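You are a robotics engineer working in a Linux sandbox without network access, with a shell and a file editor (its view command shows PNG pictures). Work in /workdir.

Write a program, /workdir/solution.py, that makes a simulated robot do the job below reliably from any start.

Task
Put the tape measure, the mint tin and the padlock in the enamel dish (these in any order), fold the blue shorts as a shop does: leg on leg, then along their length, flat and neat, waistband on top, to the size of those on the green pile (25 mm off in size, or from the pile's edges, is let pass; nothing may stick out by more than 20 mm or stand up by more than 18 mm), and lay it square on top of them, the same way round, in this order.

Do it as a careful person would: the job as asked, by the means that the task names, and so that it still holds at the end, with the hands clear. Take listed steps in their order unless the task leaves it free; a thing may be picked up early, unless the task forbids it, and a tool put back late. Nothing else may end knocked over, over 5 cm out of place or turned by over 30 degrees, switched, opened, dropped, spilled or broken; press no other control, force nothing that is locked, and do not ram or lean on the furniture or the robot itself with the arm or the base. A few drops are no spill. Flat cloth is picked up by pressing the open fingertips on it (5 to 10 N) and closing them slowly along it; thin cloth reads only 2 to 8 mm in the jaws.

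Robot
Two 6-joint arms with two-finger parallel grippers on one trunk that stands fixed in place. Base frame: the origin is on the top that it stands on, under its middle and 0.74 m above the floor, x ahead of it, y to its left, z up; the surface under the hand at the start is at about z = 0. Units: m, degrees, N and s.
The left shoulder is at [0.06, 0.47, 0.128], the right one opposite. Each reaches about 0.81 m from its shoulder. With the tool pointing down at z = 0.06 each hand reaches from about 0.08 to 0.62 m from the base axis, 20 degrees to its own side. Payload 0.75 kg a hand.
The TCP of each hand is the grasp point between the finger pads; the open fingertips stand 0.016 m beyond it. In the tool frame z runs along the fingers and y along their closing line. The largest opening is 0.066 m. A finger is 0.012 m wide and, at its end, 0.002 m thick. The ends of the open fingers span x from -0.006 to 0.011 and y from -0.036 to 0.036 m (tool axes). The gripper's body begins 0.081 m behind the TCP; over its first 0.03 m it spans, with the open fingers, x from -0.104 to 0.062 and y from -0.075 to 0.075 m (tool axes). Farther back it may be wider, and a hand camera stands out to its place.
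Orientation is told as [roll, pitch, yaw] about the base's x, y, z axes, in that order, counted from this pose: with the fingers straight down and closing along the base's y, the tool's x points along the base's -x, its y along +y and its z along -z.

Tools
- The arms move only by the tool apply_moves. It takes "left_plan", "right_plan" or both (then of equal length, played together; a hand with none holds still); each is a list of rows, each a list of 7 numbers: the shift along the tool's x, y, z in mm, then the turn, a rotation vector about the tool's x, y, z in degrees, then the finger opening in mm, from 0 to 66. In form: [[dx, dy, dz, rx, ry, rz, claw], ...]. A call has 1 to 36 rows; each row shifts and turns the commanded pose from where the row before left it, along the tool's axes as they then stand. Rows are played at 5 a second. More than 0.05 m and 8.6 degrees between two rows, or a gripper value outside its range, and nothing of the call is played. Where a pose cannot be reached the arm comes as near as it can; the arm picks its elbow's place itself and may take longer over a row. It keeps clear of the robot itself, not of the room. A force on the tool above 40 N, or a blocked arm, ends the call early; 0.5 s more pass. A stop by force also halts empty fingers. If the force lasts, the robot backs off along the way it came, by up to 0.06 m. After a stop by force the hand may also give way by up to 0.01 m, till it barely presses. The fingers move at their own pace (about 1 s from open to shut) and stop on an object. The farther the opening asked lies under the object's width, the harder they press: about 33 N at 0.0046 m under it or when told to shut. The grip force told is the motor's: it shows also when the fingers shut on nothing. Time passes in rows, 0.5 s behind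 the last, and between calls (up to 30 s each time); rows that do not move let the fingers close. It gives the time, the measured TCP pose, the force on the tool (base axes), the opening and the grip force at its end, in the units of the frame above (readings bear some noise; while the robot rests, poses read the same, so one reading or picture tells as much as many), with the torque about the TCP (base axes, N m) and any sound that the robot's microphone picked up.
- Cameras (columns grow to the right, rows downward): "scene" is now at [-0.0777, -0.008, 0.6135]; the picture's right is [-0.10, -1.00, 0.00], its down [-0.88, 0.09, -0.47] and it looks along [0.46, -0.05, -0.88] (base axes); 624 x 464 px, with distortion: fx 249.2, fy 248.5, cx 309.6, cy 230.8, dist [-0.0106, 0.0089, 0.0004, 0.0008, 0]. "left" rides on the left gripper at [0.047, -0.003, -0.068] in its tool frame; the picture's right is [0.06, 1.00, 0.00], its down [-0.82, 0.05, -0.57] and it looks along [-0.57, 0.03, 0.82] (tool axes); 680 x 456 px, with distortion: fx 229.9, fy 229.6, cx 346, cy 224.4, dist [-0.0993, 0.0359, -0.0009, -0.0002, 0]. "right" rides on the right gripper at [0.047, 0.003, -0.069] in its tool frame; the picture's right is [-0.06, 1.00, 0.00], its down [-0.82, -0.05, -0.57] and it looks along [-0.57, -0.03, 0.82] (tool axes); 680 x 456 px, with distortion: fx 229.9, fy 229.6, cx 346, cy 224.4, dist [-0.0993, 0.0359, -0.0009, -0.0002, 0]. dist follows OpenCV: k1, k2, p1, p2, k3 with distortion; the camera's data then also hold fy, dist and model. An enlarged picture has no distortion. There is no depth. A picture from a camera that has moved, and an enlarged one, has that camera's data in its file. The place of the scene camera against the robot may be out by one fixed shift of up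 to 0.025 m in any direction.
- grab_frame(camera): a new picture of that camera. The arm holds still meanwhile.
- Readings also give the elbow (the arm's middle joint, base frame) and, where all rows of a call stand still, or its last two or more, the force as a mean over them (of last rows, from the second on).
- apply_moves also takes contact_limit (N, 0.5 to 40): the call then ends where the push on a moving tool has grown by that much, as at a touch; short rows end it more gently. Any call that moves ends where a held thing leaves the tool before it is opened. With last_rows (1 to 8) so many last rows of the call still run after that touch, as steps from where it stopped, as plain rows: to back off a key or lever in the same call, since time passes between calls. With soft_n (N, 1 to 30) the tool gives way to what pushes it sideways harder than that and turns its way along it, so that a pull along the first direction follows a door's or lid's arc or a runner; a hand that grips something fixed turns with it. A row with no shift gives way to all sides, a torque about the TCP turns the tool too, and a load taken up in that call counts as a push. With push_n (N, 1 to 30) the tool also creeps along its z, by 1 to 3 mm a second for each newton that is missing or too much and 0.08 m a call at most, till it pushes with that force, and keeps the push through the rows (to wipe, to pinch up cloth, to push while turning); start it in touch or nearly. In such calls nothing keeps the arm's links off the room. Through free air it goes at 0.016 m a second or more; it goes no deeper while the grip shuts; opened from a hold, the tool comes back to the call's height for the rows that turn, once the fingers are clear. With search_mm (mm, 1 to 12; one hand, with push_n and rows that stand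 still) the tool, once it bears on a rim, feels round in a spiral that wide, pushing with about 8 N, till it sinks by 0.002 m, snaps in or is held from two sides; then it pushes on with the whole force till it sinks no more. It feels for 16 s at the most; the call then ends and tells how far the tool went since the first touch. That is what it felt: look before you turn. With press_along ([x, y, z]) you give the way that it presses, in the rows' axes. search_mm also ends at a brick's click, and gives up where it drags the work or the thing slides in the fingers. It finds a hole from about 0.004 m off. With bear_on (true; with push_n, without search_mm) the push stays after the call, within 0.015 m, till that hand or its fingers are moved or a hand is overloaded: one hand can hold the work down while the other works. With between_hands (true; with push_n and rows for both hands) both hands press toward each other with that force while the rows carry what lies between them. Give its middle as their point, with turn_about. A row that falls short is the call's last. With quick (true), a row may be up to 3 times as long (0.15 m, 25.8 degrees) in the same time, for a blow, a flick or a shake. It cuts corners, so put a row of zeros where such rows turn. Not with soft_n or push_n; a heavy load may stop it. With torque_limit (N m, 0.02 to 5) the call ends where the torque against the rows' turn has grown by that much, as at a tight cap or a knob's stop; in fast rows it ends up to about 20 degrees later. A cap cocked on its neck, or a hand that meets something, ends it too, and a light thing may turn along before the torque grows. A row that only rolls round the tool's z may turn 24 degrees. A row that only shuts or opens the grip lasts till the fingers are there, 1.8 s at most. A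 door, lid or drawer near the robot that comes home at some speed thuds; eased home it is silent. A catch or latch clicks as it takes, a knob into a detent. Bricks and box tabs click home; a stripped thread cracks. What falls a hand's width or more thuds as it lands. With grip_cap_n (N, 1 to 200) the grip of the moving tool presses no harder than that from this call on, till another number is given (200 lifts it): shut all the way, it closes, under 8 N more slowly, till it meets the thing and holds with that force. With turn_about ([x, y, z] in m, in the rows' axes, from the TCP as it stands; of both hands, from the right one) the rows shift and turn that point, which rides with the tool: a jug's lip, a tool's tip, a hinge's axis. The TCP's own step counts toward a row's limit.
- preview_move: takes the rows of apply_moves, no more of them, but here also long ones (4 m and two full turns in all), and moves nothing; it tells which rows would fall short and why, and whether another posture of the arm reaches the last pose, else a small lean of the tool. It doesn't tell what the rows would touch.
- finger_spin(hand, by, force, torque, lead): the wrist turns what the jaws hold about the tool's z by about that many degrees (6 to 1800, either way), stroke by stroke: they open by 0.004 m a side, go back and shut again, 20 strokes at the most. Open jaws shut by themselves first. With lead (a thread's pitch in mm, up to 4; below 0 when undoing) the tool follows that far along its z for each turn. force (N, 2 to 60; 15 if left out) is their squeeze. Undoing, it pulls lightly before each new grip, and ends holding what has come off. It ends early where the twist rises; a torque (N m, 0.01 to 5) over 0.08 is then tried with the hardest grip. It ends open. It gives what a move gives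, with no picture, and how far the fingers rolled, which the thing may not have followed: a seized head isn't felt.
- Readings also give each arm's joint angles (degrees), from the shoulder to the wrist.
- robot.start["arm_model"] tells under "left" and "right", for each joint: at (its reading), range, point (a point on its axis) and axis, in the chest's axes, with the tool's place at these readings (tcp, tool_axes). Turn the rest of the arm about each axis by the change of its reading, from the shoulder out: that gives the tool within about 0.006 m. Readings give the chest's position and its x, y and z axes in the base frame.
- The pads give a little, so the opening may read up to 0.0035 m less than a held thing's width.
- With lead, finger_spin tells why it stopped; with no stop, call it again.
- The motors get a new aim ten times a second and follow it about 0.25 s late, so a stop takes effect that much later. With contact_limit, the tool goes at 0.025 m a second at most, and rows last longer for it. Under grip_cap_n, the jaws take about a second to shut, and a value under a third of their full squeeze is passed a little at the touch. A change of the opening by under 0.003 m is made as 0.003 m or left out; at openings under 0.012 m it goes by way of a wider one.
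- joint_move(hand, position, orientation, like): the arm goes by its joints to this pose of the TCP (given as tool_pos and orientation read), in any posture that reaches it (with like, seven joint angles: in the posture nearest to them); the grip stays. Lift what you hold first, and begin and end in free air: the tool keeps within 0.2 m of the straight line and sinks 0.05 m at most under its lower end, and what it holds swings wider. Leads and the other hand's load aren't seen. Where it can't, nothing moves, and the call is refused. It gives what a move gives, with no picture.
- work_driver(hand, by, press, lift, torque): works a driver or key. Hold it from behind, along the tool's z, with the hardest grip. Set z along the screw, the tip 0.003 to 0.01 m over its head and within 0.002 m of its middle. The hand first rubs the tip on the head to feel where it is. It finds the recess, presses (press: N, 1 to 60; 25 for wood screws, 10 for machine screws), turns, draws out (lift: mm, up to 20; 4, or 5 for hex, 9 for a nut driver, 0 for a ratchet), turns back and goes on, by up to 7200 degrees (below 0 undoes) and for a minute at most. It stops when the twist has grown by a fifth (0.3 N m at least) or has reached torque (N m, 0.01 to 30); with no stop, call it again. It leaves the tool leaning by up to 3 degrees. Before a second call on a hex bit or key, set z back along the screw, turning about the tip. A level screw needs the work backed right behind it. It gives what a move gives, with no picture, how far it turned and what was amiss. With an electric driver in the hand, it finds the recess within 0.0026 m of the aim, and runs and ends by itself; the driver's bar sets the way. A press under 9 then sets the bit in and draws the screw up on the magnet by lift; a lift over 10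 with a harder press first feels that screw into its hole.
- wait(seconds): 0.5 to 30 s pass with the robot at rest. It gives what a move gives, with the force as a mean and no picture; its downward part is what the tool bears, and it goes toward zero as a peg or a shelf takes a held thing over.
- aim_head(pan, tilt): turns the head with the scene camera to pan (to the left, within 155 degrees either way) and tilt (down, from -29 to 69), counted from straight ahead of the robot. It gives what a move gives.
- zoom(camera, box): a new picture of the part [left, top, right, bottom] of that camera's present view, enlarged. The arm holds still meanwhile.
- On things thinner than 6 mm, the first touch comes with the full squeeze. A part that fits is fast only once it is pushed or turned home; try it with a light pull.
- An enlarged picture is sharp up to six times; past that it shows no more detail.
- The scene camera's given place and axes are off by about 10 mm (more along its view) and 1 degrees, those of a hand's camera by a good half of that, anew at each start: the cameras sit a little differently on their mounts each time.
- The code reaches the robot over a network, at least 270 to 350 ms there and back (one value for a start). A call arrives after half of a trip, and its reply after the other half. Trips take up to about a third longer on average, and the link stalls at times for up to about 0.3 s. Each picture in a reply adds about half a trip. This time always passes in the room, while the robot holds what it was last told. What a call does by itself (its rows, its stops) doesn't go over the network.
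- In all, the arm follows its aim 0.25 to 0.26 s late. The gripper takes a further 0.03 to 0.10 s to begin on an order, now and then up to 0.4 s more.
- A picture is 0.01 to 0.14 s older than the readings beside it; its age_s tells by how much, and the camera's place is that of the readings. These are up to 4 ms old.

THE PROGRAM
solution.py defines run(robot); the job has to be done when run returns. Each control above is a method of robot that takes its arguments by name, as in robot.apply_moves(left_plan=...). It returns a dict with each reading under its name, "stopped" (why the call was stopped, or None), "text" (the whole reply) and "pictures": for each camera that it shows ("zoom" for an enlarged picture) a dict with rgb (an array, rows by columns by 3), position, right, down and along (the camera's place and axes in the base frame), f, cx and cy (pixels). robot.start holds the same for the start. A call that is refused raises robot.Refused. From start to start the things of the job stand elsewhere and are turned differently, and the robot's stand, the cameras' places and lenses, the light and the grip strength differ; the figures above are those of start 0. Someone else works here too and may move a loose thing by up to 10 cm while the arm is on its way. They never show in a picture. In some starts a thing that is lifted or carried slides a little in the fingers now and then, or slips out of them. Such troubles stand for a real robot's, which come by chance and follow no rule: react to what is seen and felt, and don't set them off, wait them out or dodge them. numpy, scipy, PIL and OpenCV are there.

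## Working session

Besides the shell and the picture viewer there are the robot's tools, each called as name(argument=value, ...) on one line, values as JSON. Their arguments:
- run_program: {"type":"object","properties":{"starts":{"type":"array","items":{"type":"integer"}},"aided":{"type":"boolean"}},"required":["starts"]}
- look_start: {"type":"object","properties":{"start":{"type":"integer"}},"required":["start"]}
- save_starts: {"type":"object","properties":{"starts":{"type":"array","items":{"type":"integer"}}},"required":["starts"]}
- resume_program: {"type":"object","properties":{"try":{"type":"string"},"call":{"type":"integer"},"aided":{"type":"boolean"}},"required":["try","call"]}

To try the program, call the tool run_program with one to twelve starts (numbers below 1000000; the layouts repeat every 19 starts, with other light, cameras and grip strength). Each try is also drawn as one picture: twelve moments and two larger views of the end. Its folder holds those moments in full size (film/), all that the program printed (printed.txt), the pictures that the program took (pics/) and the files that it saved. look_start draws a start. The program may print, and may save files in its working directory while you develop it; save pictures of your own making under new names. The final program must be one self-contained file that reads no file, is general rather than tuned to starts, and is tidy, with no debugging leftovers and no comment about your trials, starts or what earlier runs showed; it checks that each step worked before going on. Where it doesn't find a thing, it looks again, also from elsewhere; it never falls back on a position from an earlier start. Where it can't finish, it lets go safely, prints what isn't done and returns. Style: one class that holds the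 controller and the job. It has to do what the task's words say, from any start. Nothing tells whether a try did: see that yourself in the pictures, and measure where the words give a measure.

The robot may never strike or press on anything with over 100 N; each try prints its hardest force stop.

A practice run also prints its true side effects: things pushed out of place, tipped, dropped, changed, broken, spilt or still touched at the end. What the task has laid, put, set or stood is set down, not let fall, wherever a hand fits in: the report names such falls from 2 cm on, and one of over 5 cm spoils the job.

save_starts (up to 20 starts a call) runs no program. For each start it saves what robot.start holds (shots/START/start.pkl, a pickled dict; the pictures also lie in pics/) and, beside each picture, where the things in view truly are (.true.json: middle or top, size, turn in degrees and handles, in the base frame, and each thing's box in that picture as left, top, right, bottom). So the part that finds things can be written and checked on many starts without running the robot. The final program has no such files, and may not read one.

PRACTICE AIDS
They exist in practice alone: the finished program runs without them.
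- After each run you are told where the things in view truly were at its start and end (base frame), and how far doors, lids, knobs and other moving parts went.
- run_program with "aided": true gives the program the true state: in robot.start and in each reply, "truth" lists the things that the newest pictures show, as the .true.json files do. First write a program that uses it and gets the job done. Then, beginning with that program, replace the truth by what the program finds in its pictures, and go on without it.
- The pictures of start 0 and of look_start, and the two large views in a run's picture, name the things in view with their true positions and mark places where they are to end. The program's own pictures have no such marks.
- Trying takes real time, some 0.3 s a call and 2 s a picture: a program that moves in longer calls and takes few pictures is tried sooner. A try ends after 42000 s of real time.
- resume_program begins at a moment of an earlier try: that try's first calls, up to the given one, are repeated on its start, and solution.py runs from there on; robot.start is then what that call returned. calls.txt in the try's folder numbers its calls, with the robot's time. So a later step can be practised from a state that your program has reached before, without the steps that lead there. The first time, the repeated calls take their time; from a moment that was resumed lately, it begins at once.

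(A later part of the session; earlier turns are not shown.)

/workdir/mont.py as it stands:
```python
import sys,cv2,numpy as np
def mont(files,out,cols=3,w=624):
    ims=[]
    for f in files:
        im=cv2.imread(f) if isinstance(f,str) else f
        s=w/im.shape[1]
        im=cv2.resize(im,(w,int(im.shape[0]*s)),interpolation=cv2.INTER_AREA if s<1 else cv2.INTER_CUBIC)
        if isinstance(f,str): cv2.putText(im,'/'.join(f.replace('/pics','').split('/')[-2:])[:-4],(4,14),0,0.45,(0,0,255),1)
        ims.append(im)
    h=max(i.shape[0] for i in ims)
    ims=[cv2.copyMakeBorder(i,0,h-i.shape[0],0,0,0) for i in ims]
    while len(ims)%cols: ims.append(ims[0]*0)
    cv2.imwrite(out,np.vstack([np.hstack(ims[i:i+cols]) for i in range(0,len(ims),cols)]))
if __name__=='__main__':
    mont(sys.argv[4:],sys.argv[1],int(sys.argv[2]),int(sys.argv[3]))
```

```bash
cd /workdir; cat src/40_cloth.py
```

```text
    # ---- Handling cloth ----

    def holds(self, hand):
        return self.claw[hand] == 0 and self.width(hand) > 0.0003

    def tip(self, hand):
        point, axes = self.aim[hand]
        return point + TIP * axes[:, 2]

    def floor(self, point):
        """The height of what the cloth lies on at a point."""
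        return PILE_TOP if depth_in(placed(FOLDED, self.pile), point) > -0.008 else 0.0

    def can_pinch(self, hand, point):
        """Whether a point is within reach, on the table and clear of the dish and the robot."""
        return (distance(point, SHOULDER[hand][:2]) < 0.74 and 0.05 < point[0] < self.far_edge - 0.02
                and min(distance(point, SHOULDER[h][:2]) for h in HANDS) > 0.15
                and distance(point, 0) > 0.11 and self.inset(point, self.dish) < -0.03)

    def bend(self, hand, point, axes):
        """How far the wrist is bent downward, in radians."""
        twist, bend = self.joints(hand, point, axes)[3:5]
        return bend * np.cos(twist)

    def easy(self, hand, point, axes):
        """Whether the arm reaches a pose with its wrist well bent, so that it cannot flip."""
        return self.slack(hand, point, axes) > 0.002 and 0.3 < self.bend(hand, point, axes) < 2.0

    def reaching(self, hand, tip, yaw, lean=0):
        """The pose with the fingertips at a point whose outward lean is nearest to the one wanted."""
        out = self.outward(hand, tip)
        turns = [tool_axes(yaw, a, out) for a in sorted(range(0, 126, 3), key=lambda a: abs(a - lean))]
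        poses = [(tip - TIP * axes[:, 2], axes) for axes in turns]
        farthest = max((pose for pose in poses if self.bend(hand, *pose) > 0.13),
                       key=lambda pose: self.slack(hand, *pose), default=poses[0])
        return next((pose for pose in poses if self.easy(hand, *pose)), farthest)

    def level_pinch(self, hand, tip, yaw, pitch=0):
        """The pose nearest to this yaw and pitch that puts both fingertips level about a point."""
        out = self.outward(hand, tip)
        for turn in out + np.linspace(1, 0, 16) * np.clip(wrap(yaw - out), -135, 135):
            for slant in sorted(range(0, 49, 3), key=lambda a: abs(a - pitch)):
                axes = self.pitched(turn, slant)
                if self.easy(hand, tip - TIP * axes[:, 2], axes):
                    return tip - TIP * axes[:, 2], axes
        return self.reaching(hand, tip, out, 48)

    def yaw(self, hand):
        """The turn of a hand about the vertical, apart from its lean."""
        quaternion = Rot.from_matrix(self.aim[hand][1] @ FINGERS_DOWN).as_quat()
        return wrap(2 * bearing(quaternion[[3, 2]]))

    @staticmethod
    def lean_apart(tips):
        """The lean that keeps the grippers' bodies clear of each other."""
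        return min(220 * (0.32 - distance(*tips)), 39) if len(tips) == 2 else 0

    def holding_at(self, stop):
        """The leg that takes the hands to {hand: (fingertip point, yaw)}."""
        lean = self.lean_apart([tip for tip, _ in stop.values()])
        return {h: (*self.reaching(h, np.array(tip), yaw, lean), None) for h, (tip, yaw) in stop.items()}

    def carry(self, *legs, speed=0.22, **options):
        """Move with the cloth in hand, and make sure that it still is."""
        arrived = self.move(*[leg | {"speed": speed} for leg in legs], **options)
        if not all(self.holds(h) for h in HANDS if h in legs[0]):
            raise Setback("the cloth slipped")
        if not arrived:
            raise Setback(self.reading["stopped"] or "an arm fell short")

    def follow_push(self, hand, way):
        """Bring the aim up to date after the hand has crept along a direction."""
        point, axes = self.aim[hand]
        self.aim[hand] = (point + ((self.pose(hand)[0] - point) @ way + 0.004) * way, axes)

    def pinch(self, grips, opening=44, thickness=0.004, pitch=0):
        """Press the open fingertips on the cloth at {hand: (point, yaw)} and shut them; False if one is empty."""
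        tips = {h: at(point - 0.003 * heading(self.outward(h, point)), self.floor(point) + thickness)
                for h, (point, _) in grips.items()}
        pitch = max(pitch, self.lean_apart([tips.get(h, self.tip(h)) for h in HANDS]))
        poses = {h: self.level_pinch(h, tips[h], grips[h][1], pitch) for h in grips}
        above = {h: (point + 0.05 * UP - 0.034 * axes[:, 2], axes, opening) for h, (point, axes) in poses.items()}
        down = {h: (point, None, None) for h, (point, _) in poses.items()}
        if not self.move(*self.leaving(grips), above | {"speed": 0.24}, down | {"speed": 0.14}):
            raise Setback("the way to the cloth was blocked")
        press = unit(sum(-UP @ axes for _, axes in poses.values()))
        shut = {h: (None, None, 0) for h in grips} | {"rows": 3}
        done = self.move({h: (None, None, None) for h in grips} | {"rows": 2}, shut, push_n=7, press_along=press.tolist())
        if done:
            for hand, (_, axes) in poses.items():
                self.follow_push(hand, axes @ press)
        else:
            self.move(shut)
        return all(self.holds(h) for h in grips)

    def take(self, grips, edge, **how):
        """Pinch the cloth; a hand that comes up empty tries again, farther inside the outline."""
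        for _ in range(3):
            if self.pinch(grips, **how):
                return
            grips = {h: (max(point + 0.012 * heading(np.arange(0, 360, 15)).T, key=lambda p: depth_in(edge, p)), yaw)
                     for h, (point, yaw) in grips.items() if not self.holds(h)}
            how["opening"] = 56
        raise Setback("the fingers came up empty")

    def let_go(self):
        """Lay whatever cloth is still held up across the middle of the table and clear the hands away."""
        holding = [h for h in HANDS if self.holds(h) and self.tip(h)[2] > 0.15][:1]
        self.park(*[h for h in HANDS if h not in holding])
        for hand in holding:
            route = [(0.36, -0.06, 0.62), (0.35, 0.06, 0.34), (0.30, 0.17, 0.05)]
            self.move(*[self.holding_at({hand: ((x, SPREAD_LANE + y * SIDE[hand], z), -70 * SIDE[hand])})
                        for x, y, z in route])
            self.park(hand)

    # ---- Seeing cloth ----

    def edge_in(self, pic):
        """The outline of the largest blue patch, taken to lie on the table and over the pile."""
        shapes = outlines(colour_mask(pic["rgb"], "blue"))
        if not shapes or area(shapes[0]) < 400:
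            return None
        pile, points = placed(FOLDED, self.pile), on_plane(pic, shapes[0], 0.005)
        for z in np.linspace(0, PILE_TOP, 7)[1:]:
            raised = on_plane(pic, shapes[0], z + 0.005)
            borne = np.array([depth_in(pile, p) > 1.3 * (z - PILE_TOP) - 0.015 for p in raised])
            points[borne] = raised[borne]
        return resampled(ndimage.gaussian_filter1d(points, 1.2, axis=0, mode="wrap"))

    def survey(self):
        """The outline of the blue shorts."""
        for _ in range(2):
            edge = self.edge_in(self.frame("scene"))
            if edge is not None:
                low, high = edge.min(0) - 0.04, edge.max(0) + 0.04
                middle = (low + high) / 2
                edge = self.edge_in(self.look(at(middle, self.floor(middle)), *(high - low) / 2))
            if edge is not None:
                return edge
            self.let_go()
        raise Unfinished("the blue shorts were not found")

    def find_pile(self):
        """The place of the green pile, from the far and near rims of its silhouette."""
        for look in range(2):
            pic = self.look((0.37, 0.50, 0), 0.25, 0.33) if look == 0 else self.frame("scene")
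            shapes = outlines(colour_mask(pic["rgb"], "olive"))
            if shapes and area(on_plane(pic, shapes[0])) > 0.6 * area(FOLDED):
                break
        else:
            raise Unfinished("the green pile was not found")
        ways = heading(np.arange(0, 360, 10))
        reach = np.minimum(*[(on_plane(pic, shapes[0], z) @ ways).max(0) for z in (0.004, PILE_TOP - 0.003)])
        (origin, yaw), _ = fit_shape(resampled(on_plane(pic, shapes[0], PILE_TOP / 2)), FOLDED)
        fit = least_squares(lambda p: (placed(FOLDED, (p[:2], p[2])) @ ways).max(0) - reach, [*origin, yaw],
                            loss="soft_l1", f_scale=0.003, x_scale=[0.01, 0.01, 3])
        self.pile = fit.x[:2], fit.x[2]

    @staticmethod
    def stitching(pic, edge, deep):
        """How clearly the waistband's two rows of stitches run beside each point of an edge."""
        shade = np.log(cv2.GaussianBlur(pic["raw"]["rgb"].astype(np.float32).mean(2), (0, 0), 0.9) + 5)
        strip = np.array([[(a, b) for b in np.arange(-0.021, 0.022, 0.0015)] for a in np.arange(0, 0.070, 0.001)])
        best = np.zeros(len(edge))
        for turn in (-14, -7, 0, 7, 14):
            across = turned(deep, turn)
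            grid = edge[:, None, None] + np.einsum("abk,nkj->nabj", strip, np.stack([across, turned(across, 90)], 1))
            pixels = project(pic, np.insert(grid, 2, 0.005, axis=3))
            tone = ndimage.map_coordinates(shade, pixels.T[::-1], order=1, mode="nearest").reshape(grid.shape[:3])
            tone = ndimage.uniform_filter1d(tone, 5, axis=2)
            before, after = np.roll(tone, 3, 1), np.roll(tone, -3, 1)
            groove = np.clip(np.minimum(before, after) - tone, -0.01, 0.04)
            groove[ndimage.maximum_filter1d(abs(before - after), 7, axis=1) > 0.22] = -0.01
            line = ndimage.maximum_filter1d(groove, 3, axis=1).mean(2)
            line -= np.maximum(np.median(line[:, 8:64], axis=1), 0)[:, None]
            second = ndimage.maximum_filter1d(line, 13, axis=1)
            best = np.maximum(best, np.minimum(line[:, 9:26], second[:, 39:56]).max(1))
        return best

    def stitching_along(self, edge):
        """Look closely for stitches along all of an edge."""
        score, deep, unseen = np.zeros(len(edge)), inward(edge, 5), np.ones(len(edge), bool)
        while unseen.sum() > 12:
            rest = edge[unseen]
            first = rest[np.argmax(rest[:, 1])]
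            part = unseen & (abs(edge - first) < (0.26, 0.26)).all(1)
            covered = np.vstack([edge[part], edge[part] + 0.06 * deep[part]])
            low, high = covered.min(0) - 0.02, covered.max(0) + 0.02
            score[part] = self.stitching(self.look(at((low + high) / 2, 0), *(high - low) / 2), edge[part], deep[part])
            unseen &= ~part
        return score

    def find_waistband(self, edge):
        """The two ends of the straight stretch of the outline along which the waistband runs."""
        size = len(edge)
        total = np.cumsum(np.tile(np.minimum(self.stitching_along(edge), 0.016) - 0.007, 2))
        merit, first, count = max((total[i + n] - total[i], i, n) for i in range(size) for n in range(10, 100))
        if merit < 0.15:
            return None
        edge = np.roll(edge, size // 2 - first - count // 2, 0)
        seed = edge[size // 2 - count // 2:][:count]
        own = within(edge, (seed.mean(0), bearing(seed[count // 2:].mean(0) - seed[:count // 2].mean(0))))
        stretches = ndimage.label(abs(own[:, 1]) < 0.04)[0]
        straight = stretches == stretches[size // 2]
        return [edge[straight][np.argmax(own[straight] @ (end, -1))] for end in (-1, 1)]

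    # ---- Spreading ----

    def abreast(self, x, z, span, lane=SPREAD_LANE):
        return self.holding_at({h: ((x, lane + SIDE[h] * span / 2, z), -90 * SIDE[h]) for h in HANDS})

    def span(self):
        return distance(*[point + TIP * axes[:, 2] for point, axes in map(self.pose, HANDS)])

    def hang(self):
        """Raise both hands and part them until the cloth is taut; gives its span and its drop."""
        x, z = 0.40, 0.52
        rise = {h: (at(self.tip(h), 0.14), self.yaw(h)) for h in HANDS}
        self.carry(self.holding_at(rise), self.abreast(x, z, self.span() - 0.01))
        apart = unit(sum(SIDE[h] * self.aim[h][1][1] for h in HANDS))
        for _ in range(3):
            before = self.span()
            self.carry({h: (None, None, None) for h in HANDS}, push_n=TENSION, press_along=apart.tolist())
            for hand in HANDS:
                self.follow_push(hand, self.aim[hand][1] @ apart)
            if self.span() < before + 0.11:
                break
        pic, drops = self.frame("scene"), np.arange(0, LENGTH - 0.012, 0.005)
        across = SPREAD_LANE + np.linspace(-0.4, 0.4, 21) * self.span()
        pixels = project(pic, [(x, y, z - drop) for y in across for drop in drops])
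        blue = ndimage.map_coordinates(colour_mask(pic["rgb"], "blue"), pixels.T[::-1], order=0)
        return self.span(), drops[blue.reshape(len(across), -1).any(0)].max(initial=0.2)

    def lay_out(self, span, drop):
        """Sweep the hanging cloth onto the table, drawing it toward the robot."""
        by_waist = 0.27 < span < 0.39 and drop > 0.42
        near, lane = (NEAR, self.folding_lane()) if by_waist else (NEAR + 0.045, SPREAD_LANE)
        far = min(0.61, near + drop + 0.16)
        route = [(far, drop + 0.03), (far - 0.05, drop - 0.01), (far - 0.13, drop - 0.04), (near + 0.09, 0.10)]
        self.carry(*[self.abreast(x, z, span, lane) for x, z in route],
                   self.abreast(near, 0.004, min(span, 0.56), lane))
        self.park(*HANDS)

    def share_out(self, points):
        """Two points as a grip for each hand, facing each other; None if the hands cannot take them."""
        for left, right in sorted([points, points[::-1]], key=lambda pair: pair[1][1]):
            if self.can_pinch("left", left) and self.can_pinch("right", right) and unit(left - right)[1] > -0.3:
                return {"left": (left, bearing(right - left)), "right": (right, bearing(left - right))}
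        return None

    def end_grips(self, ends):
        """Grips just inside both ends of a run of the outline, or as near to them as the hands reach."""
        along, length = bearing(ends[1] - ends[0]), distance(*ends)
        for first, last in sorted(product(np.arange(0.02, 0.2, 0.03), repeat=2), key=sum):
            grips = self.share_out(placed([(first, 0.02), (length - last, 0.02)], (ends[0], along)))
            if grips and length - first - last > 0.11:
                return grips
        return None

    def wide_grips(self, edge):
        """Grips far apart: across the table, or aslant if the cloth was last held that way."""
        inside = edge + 0.03 * inward(edge, 8)
        for index in np.argsort(-edge[:, 0]) if self.laid_across else []:
            grips = self.share_out([inside[index], inside[np.argmax(distance(edge, edge[index]))]])
            if grips:
                return grips
        reached = {h: [p for p in inside if self.can_pinch(h, p)] for h in HANDS}
        if not all(reached.values()):
            return None
        points = [max(reached[h], key=lambda p: p @ heading(75 * SIDE[h])) for h in HANDS]
        return self.share_out(points) if distance(*points) > 0.11 else None

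    def fetch(self, edge):
        """Bring cloth that only one hand reaches back to the middle of the table."""
        spots = [(h, p) for h in HANDS for p in edge + 0.04 * inward(edge, 8) if self.can_pinch(h, p)]
        if not spots:
            raise Unfinished("the blue shorts are out of reach")
        hand, point = min(spots, key=lambda spot: distance(spot[1], (0.33, 0.1 * SIDE[spot[0]])))
        self.take({hand: (point, self.outward(hand, point))}, edge, thickness=0.012)
        self.carry(self.holding_at({hand: (at(point, 0.3), self.yaw(hand))}))
        self.let_go()

    def spread(self, edge, ends=None):
        """One round of taking a better hold, letting the shorts hang out and laying them down."""
        if ends is None and area(edge) > 0.27 * area(FLAT):
            ends = self.find_waistband(edge)
        by_ends = ends and self.end_grips(ends)
        grips = by_ends or self.wide_grips(edge)
        self.laid_across = False
        if not grips:
            return self.fetch(edge)
        self.take(grips, edge, thickness=0.004 if by_ends else 0.012)
        self.lay_out(*self.hang())
        self.laid_across = True

    # ---- Folding and stacking ----

    def folding_lane(self):
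        """Where the middle of the shorts is to lie, so that no pinch falls on the pile's side."""
        return 0.135 if self.floor((NEAR + FOLD_AT - 0.016, 0.37)) else 0.11

    @staticmethod
    def sides_at(edge, place, along):
        """How far to the right and to the left the cloth reaches, this far from the waist."""
        own = within(edge, place)
        across = own[abs(own[:, 0] - along) < 0.008, 1]
        if not len(across):
            raise Setback("the shorts do not lie as expected")
        return across.min(), across.max()

    def fold_legs(self, edge, place):
        """Roll the right half onto the left one, by its waist corner and its side seam."""
        for thigh in np.arange(0.40, 0.25, -0.01):
            if self.can_pinch("left", placed((thigh, self.sides_at(edge, place, thigh)[0] + 0.016), place)):
                break
        ways = {}
        for hand, along in (("right", 0.024), ("left", thigh)):
            right, left = self.sides_at(edge, place, along)
            ways[hand] = placed([(along, right + 0.016), (along, left - 0.032)], place)
        yaws = {h: place[1] - 90 * SIDE[h] for h in HANDS}
        self.take({h: (ways[h][0], yaws[h]) for h in HANDS}, edge, pitch=42)
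        legs = []
        for angle in np.linspace(0, np.pi, 7)[1:]:
            share = (1 - np.cos(angle)) / 2
            tips = {h: at(a + share * (b - a), 0.014 + 0.17 * distance(a, b) * np.sin(angle) + share * self.floor(b))
                    for h, (a, b) in ways.items()}
            legs.append({h: (*self.level_pinch(h, tips[h], yaws[h], 45), None) for h in HANDS})
        self.carry(*legs, speed=0.15)
        self.park(*HANDS)

    def plan_pull(self, place, grips):
        """The cost, grip and path of the best way to pull the folded shorts onto the pile."""
        plans = []
        for grip in grips:
            start, goal = placed(grip, place), placed(grip, self.pile)
            ahead = bearing(grip - DRAG_CENTRE)
            for bow in np.linspace(-0.24, 0.24, 7):
                path = [(start + goal) / 2 + bow * turned(goal - start, 90), goal]
                misses = placed(FOLDED, dragged(place, grip, path)) - placed(FOLDED, self.pile)
                path[1] = goal - (misses.min(0) + misses.max(0)) / 2
                cost = distance(placed(FOLDED, dragged(place, grip, path)), placed(FOLDED, self.pile)).max()
                for count, (a, b) in enumerate(zip([start] + path, path)):
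                    lag = abs(wrap(bearing(b - a) - ahead - dragged(place, grip, path[:count])[1]))
                    cost += distance(a, b) * (0.05 + 0.02 * (lag / 55) ** 6)
                plans.append((cost, grip, path))
        return min(plans, key=lambda plan: plan[0])

    def plan_landing(self, grips):
        """Where both hands can lay the folded shorts with their leading corners on the pile."""
        plans = []
        pulls = [np.array([v, np.interp(v, *SIDE_SEAM.T) - 0.02]) for v in (0.12, 0.18, 0.25)]
        for out, reach, yaw in product(range(54, 63, 2), (0.75, 0.79), range(-25, 11, 5)):
            place = SHOULDER["right"][:2] + reach * heading(out) - turned(grips["right"], yaw), yaw
            first = {h: placed(grips[h] - (FOLD_AT + RUN_UP, 0), place) for h in HANDS}
            hanging = placed(np.linspace((-RUN_UP, 0), (-RUN_UP, FOLDED[:, 1].max())), place)
            if (first["right"][0] > 0.115 and distance(first["right"], SHOULDER["right"][:2]) < 0.775
                    and distance(first["left"], SHOULDER["left"][:2]) > 0.16
                    and distance(hanging, SHOULDER["left"][:2]).min() > 0.11):
                short = np.maximum(0.03 - within(placed(FOLDED[[1, 4, 6]], place), self.pile)[:, 1], 0)
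                plans.append((self.plan_pull(place, pulls)[0] + 0.4 * short.sum(), place))
        return min(plans, key=lambda plan: plan[0])[1]

    def fold_across(self, edge, place):
        """Lift the shorts by the line of the second fold and lay them doubled, partly on the pile."""
        right, left = self.sides_at(edge, place, FOLD_AT)
        pile = placed(FOLDED, self.pile)
        for inset in np.arange(0.028, 0.07, 0.005):
            grips = {"right": np.array([FOLD_AT, right + 0.024]), "left": np.array([FOLD_AT, left - inset])}
            if not -0.024 < depth_in(pile, placed(grips["left"], place)) < 0.010:
                break
        landing = self.plan_landing(grips)
        self.take({h: (placed(grips[h], place), place[1] - 90 * SIDE[h]) for h in HANDS}, edge, thickness=0.006)

        def over(spot, back, z):
            return self.holding_at({h: (at(placed(grips[h] - (back, 0), spot), z), spot[1] - 90 * SIDE[h])
                                    for h in HANDS})

        self.carry(over(place, 0.01, 0.15), over(place, 0.10, FOLD_AT + 0.07),
                   over(landing, FOLD_AT + RUN_UP, FOLD_AT + 0.05), over(landing, FOLD_AT - 0.04, FOLD_AT),
                   over(landing, 0.05, 0.09), over(landing, 0, PILE_TOP + 0.012), speed=0.16)
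        self.park(*HANDS)

    def square_up(self, edge, place):
        """Pull the folded shorts by the point of their edge that brings them best onto the pile."""
        fold = within(edge, place)[:, 0].max() - 0.02
        right, left = self.sides_at(edge, place, fold - 0.015)
        grips = [(v, np.interp(v, *SIDE_SEAM.T) - 0.022) for v in np.arange(0.115, 0.24, 0.02)]
        grips += [(fold, u) for u in np.linspace(right + 0.025, left - 0.028, 5)]
        grips += [(v, right + 0.035) for v in (0.15, 0.20)]
        _, grip, path = self.plan_pull(place, np.array(grips))
        yaw = place[1] - (90 if grip[0] == fold else 0)
        self.take({"left": (placed(grip, place), yaw)}, edge, opening=50, thickness=0.014)
        turn = dragged(place, grip, path)[1] - place[1]
        self.carry(*[self.holding_at({"left": (at(point, PILE_TOP + 0.018), yaw + turn * count / 2)})
                     for count, point in enumerate([placed(grip, place)] + path)], speed=0.08)
        self.park("left")

    def advance(self):
        """Look at the shorts and do the next thing that they need; True once they lie on the pile."""
        edge = self.survey()
        place, misfit = fit_shape(edge, FOLDED)
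        if misfit < 0.04:
            if distance(placed(FOLDED, place), placed(FOLDED, self.pile)).max() < 0.018:
                return True
            return self.square_up(edge, place)
        place, misfit = fit_shape(edge, LEG_ON_LEG)
        if misfit < 0.045:
            return self.fold_across(edge, place)
        place, misfit = fit_shape(edge, FLAT)
        if misfit < 0.05:
            return self.fold_legs(edge, place)
        return self.spread(edge, self.waist_corners(edge, place) if area(edge) > 0.72 * area(FLAT) else None)

    @staticmethod
    def waist_corners(edge, place):
        own = within(edge, place)
        return [edge[np.argmax(own @ (-1, 0.6 * side))] for side in (1, -1)]

    def stack_shorts(self):
        self.find_pile()
        for _ in range(30):
            try:
                if self.advance():
                    return
            except Setback as setback:
                print(f"Looking at the shorts again: {setback}.")
                self.let_go()
        raise Unfinished("the shorts did not come out neat")
```

```bash
cd /workdir; cat src/90_run.py; cat sol011.py; cat dev.py
```

```text
def run(robot):
    Job(robot).run()
import sys; sys.path.insert(0,'/workdir')
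from dev import *
class Stop(Exception): pass
class Dev(Job):
    def stitching_along(self,edge):
        n=self.robot.n; real=super().stitching_along(edge)
        t=self.robot.truth['blue shorts']; a,b=np.array(t['own_corners'][2:4])
        ok=max(abs(depth_in(edge,a)),abs(depth_in(edge,b)),abs(depth_in(edge,t['neck']))-.02)<.045 and distance(a[:2],b[:2])>.25 and max(a[2],b[2])<.02
        pickle.dump(dict(edge=edge,real=real,truth=t,ok=ok,calls=(n,self.robot.n)),open(f'band{n}.pkl','wb'))
        log('  oracle',ok,'real>0.007:',int((real>.007).sum()))
        if not ok: return real*0
        own=within(edge,(a[:2],bearing(b-a)))
        return .016*((own[:,0]>0)&(own[:,0]<distance(a[:2],b[:2]))&(abs(own[:,1])<.05))
    def spread(self,edge):
        if self.two and not any(self.holds(h) for h in HANDS) and area(edge)<.5*area(FLAT):
            self.two=False; grips={}
            for h in HANDS:
                grips[h]=next(g for g in (self.grip_inside(h,edge,i,.03) for i in np.argsort(-edge@heading(75*SIDE[h]))) if self.can_pinch(h,g[0]))
            self.pinch(grips,40,.012); self.lay_out(*self.hang())
        else: super().spread(edge)
    def pinch_ends(self,ends):
        r=super().pinch_ends(ends); self.ww+=r; return r
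    def advance(self):
        if time.time()-self.robot.t0>5400: raise Stop('time')
        edge=self.survey(); log('  area',round(area(edge)/area(FLAT),2))
        if not any(self.holds(h) for h in HANDS):
            fits=[fit_shape(edge,s) for s in (FLAT,LEG_ON_LEG,FOLDED)]; log('  fits',fits)
            for k,(tol,action) in enumerate(((.06 if self.ww<2 else .10,self.fold_legs),(.08 if self.stage==1 else .045,self.fold_across),(.07 if self.stage>=2 else .03,self.square_up))):
                place,misfit=fits[k]
                if misfit<tol:
                    if k==2:
                        err=distance(placed(FOLDED,place),placed(FOLDED,self.pile)).max(); log('  err',err)
                        if err<.018: return True
                        self.pulls+=1
                        if self.pulls>3: raise Stop('pulls')
                    self.stage=k+1; action(edge,place); return False
        if self.stage: raise Stop('regress')
        self.rounds+=1
        if self.rounds>7: raise Stop('rounds')
        self.spread(edge); return False
trace(Dev,'hang','find_waistband','plan_landing','folding_lane','lift_heap')
def run(robot):
    j=make(Dev,robot); j.two=j.start_no%19 in(0,4,7,9,12,13); j.ww=j.stage=j.pulls=j.rounds=0
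    try: j.run()
    except Stop as e: log('STOP',e); print('STOP',e); j.park(*HANDS)
    except Exception: log(traceback.format_exc()); print(traceback.format_exc()[-300:])
    log('pile',j.pile); j.frame('scene')
"""dev wrapper: logs calls, truth and method results"""
import sys, time, pickle, numpy as np, functools, traceback, os
np.set_printoptions(precision=4,suppress=True,linewidth=220,legacy='1.25')
from job import *
class Spy:
    def __init__(s,robot):
        s._r=robot; s.Refused=robot.Refused; s.start=robot.start; s.t0=time.time(); s.n=0; s.truth={}; s.f=open('calls.pkl','wb'); s.job=None; s.t=0
        s._truth(s.start)
    def _truth(s,r):
        for t in r.get('truth',[]):
            if t['name']!='folded green shorts' or t['centre'][2]>.016: s.truth[t['name']]=t
    def __getattr__(s,name):
        def call(**kw):
            r=getattr(s._r,name)(**kw); s.n+=1; s._truth(r); s.t=r.get('time',s.t)
            pics=sorted(p for p in os.listdir('pics') if p.endswith('png')) if r['pictures'] else []
            pickle.dump(dict(n=s.n,name=name,kw=kw,reply={k:v for k,v in r.items() if k!='pictures'},aim=dict(s.job.aim),state={k:v for k,v in vars(s.job).items() if k not in("robot","reading","overview")},pic=pics[-1] if pics else None,cam=s.job.camera_error),s.f); s.f.flush()
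            who=[f.name for f in traceback.extract_stack() if f.filename.endswith(('job.py','solution.py')) and f.name not in('move','play','step','look','frame')][-1]
            if name=='apply_moves':
                for h in HANDS:
                    if h+'_plan' in kw:
                        p=np.array(r[h+'_tool_pos'])
                        log(f"#{s.n} {r['time']:.1f}|{time.time()-s.t0:.0f} {who} {h[0]} p={np.round(p,3)} e={np.round((p-s.job.aim[h][0])*1000)} F={r[h+'_contact_force']} w={r[h+'_grip_width']*1000:.1f}",r['stopped'] or '')
            elif pics:
                t=s.truth.get('blue shorts'); s.pic=pics[-1]
                log(f"#{s.n} {who} {pics[-1]}",(t['own_corners'],t['neck'],t['lies_open'],t['top_z']) if t and t['top_z']!=.089 else '')
            return r
        return call
LOG=None
def log(*a):
    global LOG
    LOG=LOG or open('log.txt','w'); print(*a,file=LOG,flush=True)
def trace(cls,*names):
    for n in names:
        def w(f,n=n):
            @functools.wraps(f)
            def g(self,*a,**k):
                r=f(self,*a,**k); log('  >',n,[x for x in a if isinstance(x,str)],str(r)[:300].replace('\n',' ')); return r
            return g
        setattr(cls,n,w(getattr(cls,n)))
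def make(cls,robot):
    spy=Spy(robot); j=cls(spy); spy.job=j; j.start_no=int(os.getcwd().split('start')[-1].split('_')[0]); return j
def calls(d):
    out=[]
    with open(d+'/calls.pkl','rb') as f:
        while True:
            try: out.append(pickle.load(f))
            except EOFError: return out
```

```bash
cd /workdir; cat src/30_things.py; cat build.sh; tail -40 job.py; cat ed.py; cat film.py; cat vw.py; ls; ls runs | tail -15
```

```text
    # ---- The small things ----

    @staticmethod
    def fit_box(pic, outline, size, radius, floor=0.0):
        """Middle, turn and misfit of the lying rounded box whose silhouette has this outline."""
        angles = np.arange(0, 360, 7.5)
        ways = heading(angles).T
        reach = np.minimum(*[(on_plane(pic, outline, floor + z) @ ways.T).max(0)
                             for z in (0.002, size[2] - 0.001)])
        fits = []
        for yaw in range(0, 180, 2):
            model = np.abs(heading(angles - yaw)).T @ (np.array(size[:2]) / 2 - radius) + radius
            middle = 2 * (reach - model) @ ways / len(ways)
            rest = reach - model - ways @ middle
            fits.append((np.hypot(rest.std(), 0.5 * rest.mean()), yaw, middle))
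        misfit, yaw, middle = min(fits, key=lambda fit: fit[0])
        return middle, yaw, misfit

    @staticmethod
    def shackle_turn(pic, middle, yaw):
        """The padlock's turn, such that its shackle points a quarter turn further on."""
        patch = [(a, b) for a in np.linspace(-0.012, 0.012, 13) for b in np.linspace(0.026, 0.042, 9)]
        colour = pic["rgb"].max(2) - pic["rgb"].min(2)
        detail = ndimage.gaussian_gradient_magnitude(pic["rgb"][..., 1], 1.0)
        detail[ndimage.maximum_filter(colour, 7) > 0.25] = 0

        def steel(turn):
            pixels = project(pic, [at(p, 0.008) for p in middle + turned(patch, turn)])
            return np.median(ndimage.map_coordinates(detail, pixels.T[::-1], order=1))

        return max((yaw + quarter for quarter in range(0, 360, 90)), key=steel)

    @staticmethod
    def inset(points, dish):
        """How far inside the dish's rim these points lie."""
        return (np.array(DISH_SIZE[:2]) / 2 - np.abs(turned(points - dish[0], -dish[1]))).min(-1)

    def boxes(self, pic, name, dish):
        """Matches for a thing outside the dish, the best first."""
        colour, size, radius = LOOKS[name]
        mask = colour_mask(pic["rgb"], colour)
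        fits = []
        for outline in outlines(mask)[:30]:
            middle, yaw, misfit = self.fit_box(pic, outline, size, radius)
            inside = cv2.fillPoly(np.zeros_like(mask), [cv2.convexHull(outline)], 1) > 0
            labelled = mask[inside].mean() < 0.84
            if (0 < middle[0] < self.far_edge and abs(middle[1]) < 0.6 and misfit < 0.2 * size[0]
                    and (colour != "yellow" or labelled == (name == "tape measure"))
                    and (dish is None or self.inset(middle, dish) < 0.014)):
                fits.append((middle, yaw, misfit / size[0]))
        return sorted(fits, key=lambda fit: fit[2])

    def locate(self, name, dish=None):
        """Search the table for a thing and measure its middle and turn in a close picture."""
        for attempt, (side, tolerance) in enumerate([(-0.28, 0.06), (-0.28, 0.2), (0.2, 0.2)]):
            if attempt == 1:
                self.step("right", (0.20, -0.58, 0.36))
            for rough, _, _ in self.boxes(self.look((0.38, side, 0), 0.30, 0.32), name, dish)[:2]:
                pic = self.look(at(rough, 0), 0.12, 0.12)
                for middle, yaw, misfit in self.boxes(pic, name, dish)[:1]:
                    if misfit < tolerance:
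                        return middle, self.shackle_turn(pic, middle, yaw) if name == "padlock" else yaw
        for point in [(0.50, -0.35, 0.18), (0.50, -0.15, 0.18), (0.32, -0.18, 0.18), (0.34, -0.47, 0.18)]:
            self.step("right", point, self.natural("right", point, 5))
            pic = self.frame("right")
            for middle, yaw, _ in self.boxes(pic, name, dish)[:1]:
                return middle, self.shackle_turn(pic, middle, yaw) if name == "padlock" else yaw
        raise Unfinished(f"the {name} was not found")

    def inspect_dish(self, last_yaw):
        """The dish's middle and turn, and the area that each colour covers in it."""
        middle, yaw = self.locate("dish")
        dish = middle, last_yaw + wrap(yaw - last_yaw, 180)
        pic = self.look(at(middle, 0), 0.12, 0.12)
        covered = {}
        for colour in ("yellow", "mint"):
            shapes = [on_plane(pic, outline, 0.015) for outline in outlines(colour_mask(pic["rgb"], colour))]
            covered[colour] = sum(area(s) for s in shapes if self.inset(s.mean(0), dish) > 0.014)
        return dish, covered

    def still_below(self, name, middle):
        """Whether the right hand's camera sees the thing where it was measured."""
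        pic = self.frame("right")
        colour, size, radius = LOOKS[name]
        places = [self.fit_box(pic, outline, size, radius)[0]
                  for outline in outlines(colour_mask(pic["rgb"], colour))[:3]]
        return any(np.linalg.norm(place - middle) < 0.025 for place in places)

    def settle(self, hand, point):
        """Take out the sideways error that the joints' friction leaves; gives the shift."""
        shift = at(point - self.pose(hand)[0], 0)
        self.step(hand, self.aim[hand][0] + shift)
        return at(self.aim[hand][0] - point, 0)

    def plan_grip(self, name, middle, yaw, dish, slot, slot_yaw):
        """The tool's axes for taking a thing and for setting it down."""
        out, slot_out = self.outward("right", middle), self.outward("right", slot)
        choices = []
        for extra in range(0, 360, 90 if name == "tape measure" else 180):
            take = out + wrap(yaw + 90 + extra - out)
            lean = self.lean_to_reach("right", at(middle, 0.055), take, 20)
            if lean is None:
                continue
            fingers = middle + np.outer([-0.036, 0.036], heading(take + 90))
            cost = 1e4 * max(0, 0.012 + self.inset(fingers, dish).max()) + 10 * abs(lean[1])
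            for flip in [extra] if name == "padlock" else [0, 180]:
                put = slot_out + wrap(slot_yaw + 90 + flip - slot_out)
                choices.append((cost + max(abs(take - out), abs(put - slot_out)), take, put, *lean))
        if not choices:
            raise Unfinished(f"the {name} is out of reach")
        return min(choices)[1:]

    def carry_to_dish(self, name, middle, yaw, dish):
        """One try at moving a thing to its place in the dish."""
        hand = "right"
        along, across, slot_yaw = SLOTS[name]
        slot = dish[0] + turned((along, across), dish[1])
        take, put, pitch, roll = self.plan_grip(name, middle, yaw, dish, slot, dish[1] + slot_yaw)
        opening = min(66, 1000 * LOOKS[name][1][0] + 22)
        grip = TIP + 0.003 + opening / 2000 * abs(np.sin(np.radians(roll)))
        high = grip + 0.040
        out = self.outward(hand, middle)
        nearer = -heading(out) * np.clip(0.05 - self.slack(hand, at(middle, 0.055), self.pitched(take, pitch, roll)), 0, 1)
        self.move({hand: (at(middle + 1.5 * nearer, 0.14), self.pitched((out + take) / 2, 0), opening)},
                  {hand: (at(middle + 0.5 * nearer, 0.10), self.pitched(take, pitch, roll), None)},
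                  {hand: (at(middle, 0.055), None, None)})
        shift = self.settle(hand, at(middle, 0))
        if not self.still_below(name, middle):
            return
        if not self.step(hand, at(middle, grip) + shift, speed=0.06) or self.pose(hand)[0][2] > grip + 0.011:
            return
        self.step(hand, claw=0, rows=4)
        if self.width(hand) < 0.012:
            self.step(hand, claw=opening)
            return
        carried = self.move({hand: (at(middle + 0.1 * nearer, high + 0.012), None, None), "speed": 0.1},
                            {hand: (at((middle + slot) / 2, high + 0.004), self.pitched((take + put) / 2, pitch), None)},
                            {hand: (at(slot, high), self.pitched(put, pitch), None), "speed": 0.12})
        if carried:
            shift = self.settle(hand, at(slot, 0))
            if self.width(hand) > 0.012:
                self.step(hand, at(slot, grip + DISH_FLOOR - 0.001) + shift, speed=0.06)
        self.step(hand, claw=1000 * self.width(hand) + 8, rows=2)

    def fill_dish(self):
        """Move each thing, again if need be, until it shows in the dish."""
        dish, covered = self.inspect_dish(0)
        for name in SLOTS:
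            colour, size, _ = LOOKS[name]
            enough = covered[colour] + 0.6 * size[0] * size[1]
            for _ in range(6):
                self.carry_to_dish(name, *self.locate(name, dish), dish)
                self.park("right")
                dish, covered = self.inspect_dish(dish[1])
                if covered[colour] > enough:
                    break
            else:
                raise Unfinished(f"the {name} could not be put in the dish")
        self.dish = dish

cd /workdir; cat src/*.py > job.py; python3 -c "import job"
        turn = dragged(place, grip, path)[1] - place[1]
        self.carry(*[self.holding_at({"left": (at(point, PILE_TOP + 0.018), yaw + turn * count / 2)})
                     for count, point in enumerate([placed(grip, place)] + path)], speed=0.08)
        self.park("left")

    def advance(self):
        """Look at the shorts and do the next thing that they need; True once they lie on the pile."""
        edge = self.survey()
        place, misfit = fit_shape(edge, FOLDED)
        if misfit < 0.04:
            if distance(placed(FOLDED, place), placed(FOLDED, self.pile)).max() < 0.018:
                return True
            return self.square_up(edge, place)
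        place, misfit = fit_shape(edge, LEG_ON_LEG)
        if misfit < 0.045:
            return self.fold_across(edge, place)
        place, misfit = fit_shape(edge, FLAT)
        if misfit < 0.05:
            return self.fold_legs(edge, place)
        return self.spread(edge, self.waist_corners(edge, place) if area(edge) > 0.72 * area(FLAT) else None)

    @staticmethod
    def waist_corners(edge, place):
        own = within(edge, place)
        return [edge[np.argmax(own @ (-1, 0.6 * side))] for side in (1, -1)]

    def stack_shorts(self):
        self.find_pile()
        for _ in range(30):
            try:
                if self.advance():
                    return
            except Setback as setback:
                print(f"Looking at the shorts again: {setback}.")
                self.let_go()
        raise Unfinished("the shorts did not come out neat")


def run(robot):
    Job(robot).run()
def sub(f,*pairs):
    s=open(f).read()
    for a,b in zip(pairs[::2],pairs[1::2]):
        assert s.count(a)==1,(s.count(a),a)
        s=s.replace(a,b)
    open(f,'w').write(s)
def between(f,a,b,new):
    s=open(f).read(); i=s.index(a); k=s.index(b,i+1) if b else len(s)
    open(f,'w').write(s[:i]+new+s[k:])
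"""dev: montage of the scene frames of runs: film.py out cols w who dirs..."""
import sys,re,cv2,numpy as np
from mont import mont
def frames(d,who,kind='scene',crop=True):
    out=[]; t='0'
    for l in open(d+'/log.txt'):
        m=re.match(r'#(\d+) ([\d.]+)\|',l)
        if m: t=m[2]
        m=re.match(r'#(\d+) (\w+) (\d+_(\w+).png)',l)
        if m and m[2] in who and m[4]==kind:
            im=cv2.imread(f'{d}/pics/{m[3]}')
            if kind=='scene' and crop and m[2] not in('hang','trail'): im=im[150:464,90:530].copy()
            im=np.clip(im*(200/np.percentile(im,80)),0,255).astype(np.uint8)
            im=cv2.resize(im,(440,314),interpolation=cv2.INTER_AREA)
            cv2.putText(im,f'{d.split("start")[-1]} #{m[1]} {m[2]} {t}',(3,16),0,.6,(0,0,255),2); out.append(im)
    return out
if __name__=='__main__':
    out,cols,w,who=sys.argv[1:5]; cols=int(cols); ims=[]
    for d in sys.argv[5:]:
        f=frames('runs/'+d,who.split(','))
        while len(f)%cols: f.append(f[0]*0)
        ims+=f
    mont(ims,out,cols,int(w))
"""dev: load a run's picture with its calibration, top views"""
import json,cv2,numpy as np,glob
from dev import *
class J0(Job):
    def __init__(s,err): s.camera_error=err
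def loadpic(d,name,err=None):
    if err is None: err=calls(d)[-1]['cam']
    f=f'{d}/pics/{name}'
    raw={k:(np.array(v) if isinstance(v,list) else v) for k,v in json.load(open(f[:-4]+'.json')).items()}
    raw['rgb']=cv2.imread(f)[...,::-1].copy(); j=J0(err)
    return j.balanced(j.picture(raw,'left' not in name and 'right' not in name))
def top(pic,x0,x1,y0,y1,res=.001,z=0,grid=.1,gain=1):
    xs=np.arange(x1,x0,-res); ys=np.arange(y1,y0,-res); X,Y=np.meshgrid(xs,ys,indexing='ij')
    u=project(pic,np.c_[X.ravel(),Y.ravel(),np.full(X.size,z)]).reshape(*X.shape,2).astype(np.float32)
    im=cv2.remap(pic['raw']['rgb'][...,::-1].copy(),u[...,0],u[...,1],cv2.INTER_CUBIC)
    im=np.clip(im*float(gain),0,255).astype(np.uint8)
    if grid:
        for x in np.arange(np.ceil(x0/grid)*grid,x1,grid):
            r=int(round((x1-x)/res)); cv2.putText(im,f'{x:.2f}',(0,r),0,.4,(0,0,255))
            for y in np.arange(np.ceil(y0/grid)*grid,y1,grid):
                c=int(round((y1-y)/res)); cv2.drawMarker(im,(c,r),(0,0,255),0,7)
        for y in np.arange(np.ceil(y0/grid)*grid,y1,grid): cv2.putText(im,f'{y:.2f}',(int((y1-y)/res),len(xs)-4),0,.4,(0,0,255))
    return im
__pycache__
build.sh
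cal1.py
dev.py
ed.py
film.py
job.py
layouts.json
lib0.py
mont.py
pics
runs
shots
sim
sol007.py
sol011.py
solution.py
src
src_011
start0
t_band.py
t_band2.py
t_fric.py
t_things.py
v
vw.py
008_start9
009_start9
010_start4
011_start19
011_start20
011_start23
011_start24
011_start26
011_start27
011_start28
011_start29
011_start31
011_start32
011_start33
011_start35
```

```bash
cd /workdir; grep -n "def run" -A14 job.py | head -50; grep -n "def run" -A14 src_011/*.py | head -40; cat sim/fake.py | head -150
```

```text
1005:def run(robot):
1006-    Job(robot).run()
src_011/40_cloth.py:418:    def run(self):
src_011/40_cloth.py-419-        steps = {"the things into the dish": self.fill_dish, "the shorts folded and on the pile": self.stack_shorts}
src_011/40_cloth.py-420-        try:
src_011/40_cloth.py-421-            self.calibrate()
src_011/40_cloth.py-422-            for name, step in list(steps.items()):
src_011/40_cloth.py-423-                step()
src_011/40_cloth.py-424-                del steps[name]
src_011/40_cloth.py-425-        except (Unfinished, self.robot.Refused) as problem:
src_011/40_cloth.py-426-            self.let_go()
src_011/40_cloth.py-427-            print(f"Not done: {', '.join(steps)} ({problem}).")
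src_011/40_cloth.py-428-
--
src_011/90_run.py:2:def run(robot):
src_011/90_run.py-3-    Job(robot).run()
"""Stand-in robot over the local cloth model."""
import sys,json; sys.path[:0]=['/workdir','/workdir/sim']
from cloth import *
import cloth as CL
from job import *
from mont import mont
cv2.setNumThreads(1)
LAY={int(k):v for k,v in json.load(open('/workdir/layouts.json')).items() if v['pile']}
CAM=json.load(open('/workdir/runs/007_start9/pics/019_scene.json'))
def boxmesh(p,R,lo,hi):
    V,T=prism([(lo[0],lo[1]),(hi[0],lo[1]),(hi[0],hi[1]),(lo[0],hi[1])],lo[2],hi[2]); return p+V@R.T,np.r_[T,[[4,5,6],[4,6,7]]],(45,45,50)
def rod(a,b,r):
    z=unit(b-a); x=unit(np.cross(z,[.01,.02,1])); return boxmesh(a,np.c_[x,np.cross(z,x),z],(-r,-r,0),(r,r,distance(a,b)))
BODY=np.array([(x,y,-.081) for x in np.linspace(-.104,.062,6) for y in np.linspace(-.075,.075,5) if abs(y)<.04 or abs(x)<.04])
class Fake:
    class Refused(Exception): pass
    def __init__(s,layout,seed=0,**kw):
        s.rng=np.random.default_rng(seed); L=LAY[layout]; s.c=Cloth(**kw); s.c.scene(L['far'] or .605,tuple(L['pile']),tuple(L['dish'])); s.L=L
        s.t=0; s.notes=[]; s.claw={h:66. for h in HANDS}; s.layers={h:0 for h in HANDS}; s.uv={}; s.film=[]; s.slip=None; s.noise=.002
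        j=Job.__new__(Job); s.P={h:j.rest_pose(h)[:2] for h in HANDS}; s.start=s.reply(); s.off={h:s.rng.normal(0,s.noise,3)*(1,1,0) for h in HANDS}
    def job(s,cls=Job):
        j=cls(s); j.overview=j.frame('scene'); j.far_edge=s.c.far; d=s.c.dish; j.dish=(np.array(d[:2]),d[2]+90); p=s.c.pile
        j.pile=(p[:2]-turned((.139,.155),p[2]),p[2]); return j
    def note(s,m):
        if not any(n.split(' ',1)[1]==m and s.t-float(n.split()[0])<4 for n in s.notes): s.notes.append(f'{s.t:.0f} {m}')
    def reply(s,stopped=None,text=''):
        r=dict(stopped=stopped,text=text,time=s.t,pictures={})
        for h in HANDS:
            p,R=s.P[h]; r[h+'_tool_pos']=list(p); r[h+'_orientation']=list(Rot.from_matrix(R@FINGERS_DOWN).as_euler('xyz',degrees=True))
            r[h+'_grip_width']=max(s.claw[h]/1000,.0013*s.layers[h]); r[h+'_contact_force']=[0,0,0]
        return r
    def tips(s): return {h:(p+TIP*R[:,2]+s.off[h]+.002*UP,R) for h,(p,R) in s.P.items()}
    def idle(s,T):
        tips=s.tips()
        for _ in range(int(T/.02)): s.c.tick(tips)
        s.t+=T
    def ground(s,p):
        q=s.c.pile; return .032 if depth_in(placed(FOLDED-(.139,.155),(np.array(q[:2]),q[2])),p)>-.003 else .025 if Job.inset(p[:2],(np.array(s.c.dish[:2]),s.c.dish[2]+90))>0 else 0. if p[0]<s.c.far else -.7
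    def links(s,h):
        p,R=s.P[h]; q=Job.joints(h,p,R); return SHOULDER[h],SHOULDER[h]+UPPER_ARM*np.r_[np.sin(q[1])*heading(np.degrees(q[0])),np.cos(q[1])],p-WRIST*R[:,2],p-.09*R[:,2]
    def check(s):
        text=''; pts={}
        for h in HANDS:
            p,R=s.P[h]; q=np.degrees(Job.joints(h,p,R))
            if Job.slack(h,p,R)<-.011: s.note(h+' out of reach'); text='out of reach'
            if q[4]>126 or q[1]>81.2: s.note(f'{h} joint limit {"bend" if q[4]>126 else "lift"}')
            if abs(q[5])>170: s.note(h+' roll limit')
            if abs(q[3])>90 or q[4]<6: s.note(h+' WRIST FLIP')
            B=p+BODY@R.T
            if any(b[2]<s.ground(b)+.003 for b in B[B[:,2]<.04]): s.note(h+' body hits ground')
            t=p+TIP*R[:,2]
            if t[2]<s.ground(t)-.004: s.note(h+' tip hits ground')
            L=s.links(h); A=np.vstack([np.linspace(a,b,8) for a,b in zip(L,L[1:])]); pts[h]=np.r_[np.c_[A,np.full(len(A),.035)],np.c_[B,np.full(len(B),.012)],[[*t,.01]]]
            if (distance(pts[h][:,:2],0)-pts[h][:,3]).min()<.04: s.note(h+' near post')
        a,b=pts.values()
        if (distance(a[:,None,:3],b[None,:,:3])-a[:,3:]-b[:,3]).min()<.005: s.note('arms collide')
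        return text
    def grasp(s,h,opening):
        c=s.c; p,R=s.tips()[h]; d=c.x[:,:3]-p; y=unit(R[:2,1]); a=d[:,:2]@y; b=d[:,:2]@turned(y,90)
        cand=np.nonzero((abs(a)<max(.014,opening*.0004))&(abs(b)<.013)&(d[:,2]>-.012)&(c.im>0))[0]; cand=cand[np.argsort(np.hypot(a[cand],.6*b[cand]))]; groups=[]
        for i in cand:
            g=[g for g in groups if distance(c.uv[g[0]],c.uv[i])<.042 and c.layer[g[0]]==c.layer[i] and (np.sign(c.uv[g[0],0])*np.sign(c.uv[i,0])>=0)]
            if not g: groups.append([i])
            elif len(g[0])<2: g[0].append(i)
        groups=sorted(groups,key=lambda g:-c.x[g[0],2])[:10]; s.layers[h]=max(sum(c.layer[g[0]]!=.5 for g in groups),len(groups)>0)
        if groups:
            ids=np.concatenate(groups); c.grab(h,p,R,ids); s.uv[h]=sorted({(int(round(c.uv[g[0],0]*25))*4,int(round(c.uv[g[0],1]*25))*4) for g in groups})
    def apply_moves(s,left_plan=None,right_plan=None,push_n=None,press_along=(0,0,1),**kw):
        plans={h:p for h,p in zip(HANDS,(left_plan,right_plan)) if p}; text=''; s.idle(.16); opening=dict(s.claw); stopped=None
        pull=push_n and all(abs((s.P[h][1]@press_along)[2])<.5 for h in plans)
        if pull:
            for _ in range(125):
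                c=s.c; st=distance(c.x[c.E[:,0]],c.x[c.E[:,1]])/c.L0
                if np.sort(st)[-25]>1.012: break
                for h in plans: s.P[h]=(s.P[h][0]+s.P[h][1]@press_along*.00064,s.P[h][1])
                c.tick(s.tips()); s.t+=.04
        elif push_n:
            for h in plans:
                p,R=s.P[h]; t=p+TIP*R[:,2]; w=R@press_along; s.P[h]=(p+w*min(.08,(t[2]-s.ground(t)-.001)/-w[2]),R)
            s.t+=1.5
        for rows in zip(*plans.values()):
            A=dict(s.P)
            for r in rows:
                if np.linalg.norm(r[:3])>50 or np.linalg.norm(r[3:6])>8.6 or not 0<=r[6]<=66: raise s.Refused(str(r))
            for t in np.arange(1,11)/10:
                for h,r in zip(plans,rows): s.P[h]=(A[h][0]+A[h][1]@r[:3]*t/1000,A[h][1]@Rot.from_rotvec(np.array(r[3:6])*t,degrees=True).as_matrix())
                s.c.tick(s.tips())
            s.t+=.2; text=s.check() or text
            for h,r in zip(plans,rows):
                if r[6]<3<=s.claw[h]: s.grasp(h,opening[h])
                if r[6]>8 and s.layers[h]: s.c.drop(h); s.layers[h]=0
                s.claw[h]=r[6]
            if len(s.c.held)==2:
                c=s.c; st=distance(c.x[c.E[:,0]],c.x[c.E[:,1]])/c.L0; k=np.sort(st)[-25]
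                if k>1.10: s.note('taut')
                if k>1.25: s.note('OVERSTRETCH'); s.slip=(0,'left')
            if s.slip and s.t>s.slip[0] and s.layers[s.slip[1]] and s.P[s.slip[1]][0][2]>.06:
                s.c.drop(s.slip[1]); s.layers[s.slip[1]]=0; s.slip=None; stopped='the held thing left the tool'; break
        s.idle(.66); r=s.reply(stopped,text)
        if push_n and not pull:
            for h in plans: r[h+'_tool_pos']=list(s.P[h][0]+.004*UP)
        return r
    def shot(s,name,f,centre,size):
        s.idle(.16); ex=props(s.c)
        for h in HANDS:
            p,R=s.P[h]; L=s.links(h); ex+=[rod(a,b,.028) for a,b in zip(L,L[1:])]+[boxmesh(p,R,(-.04,-.075,-.11),(.06,.075,-.081)),boxmesh(p,R,(-.007,-.008-s.claw[h]/2000,-.081),(.009,.008+s.claw[h]/2000,.012))]
        rgb=render(s.c,np.array(CAM['position']),np.array([CAM[k] for k in('right','down','along')]),f,centre,size,ex)
        rgb=np.clip(rgb+s.rng.normal(0,1.5,(*rgb.shape[:2],1)),0,255).astype(np.uint8); s.idle(.3); r=s.reply()
        r['pictures'][name]={k:np.array(CAM[k]) for k in('position','right','down','along')}|dict(rgb=rgb,f=f,cx=centre[0],cy=centre[1]); s.last=rgb; return r
    def grab_frame(s,camera): return s.shot(camera,CAM['f'],np.array([CAM['cx'],CAM['cy']]),(624,464))
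    def zoom(s,camera,box):
        w,h=box[2]-box[0],box[3]-box[1]; k=min(624/w,464/h); return s.shot('zoom',CAM['f']*k,(np.array([CAM['cx'],CAM['cy']])-box[:2])*k,(int(w*k),int(h*k)))
    def snap(s,text='',y=.03,span=.85):
        im=view(s.c,at=(.36,y,0),span=span,size=(400,290))
        for i,t in enumerate(f'{s.t:.0f}s {text}'.split('\n')): cv2.putText(im,t,(3,13+14*i),0,.45,(255,255,255) if i==0 else (0,0,200))
        s.film.append(im)
    def heap(s,seed):
        import os; f=f'/workdir/sim/heaps/{seed}.npy'; c=s.c
        if not os.path.exists(f):
            g=np.random.default_rng(seed); keep=c.far,c.pile,c.dish; c.scene(.9,(5,5,0),(5,-5,0)); c.flat((0.1,0),0); H=Hands(c)
            p=c.x[g.integers(c.n),:2] if seed%2 else c.point(g.normal(0,.05),g.normal(.25,.04))[:2]; H.grab('a',p); H.go(.5,a=(.3,0,.75)); H.go(T=1)
            H.go(.4,a=(*g.normal((.3,0),.03),.2)); H.drop(); H.go(T=1.5); os.makedirs('/workdir/sim/heaps',exist_ok=True); x=c.x[:,:3].copy(); x[:,:2]=turned(x[:,:2]-x[:,:2].mean(0),g.uniform(0,360)); np.save(f,x); c.scene(*keep)
        c.put(np.load(f)+at(s.L['heap'],.001))
```

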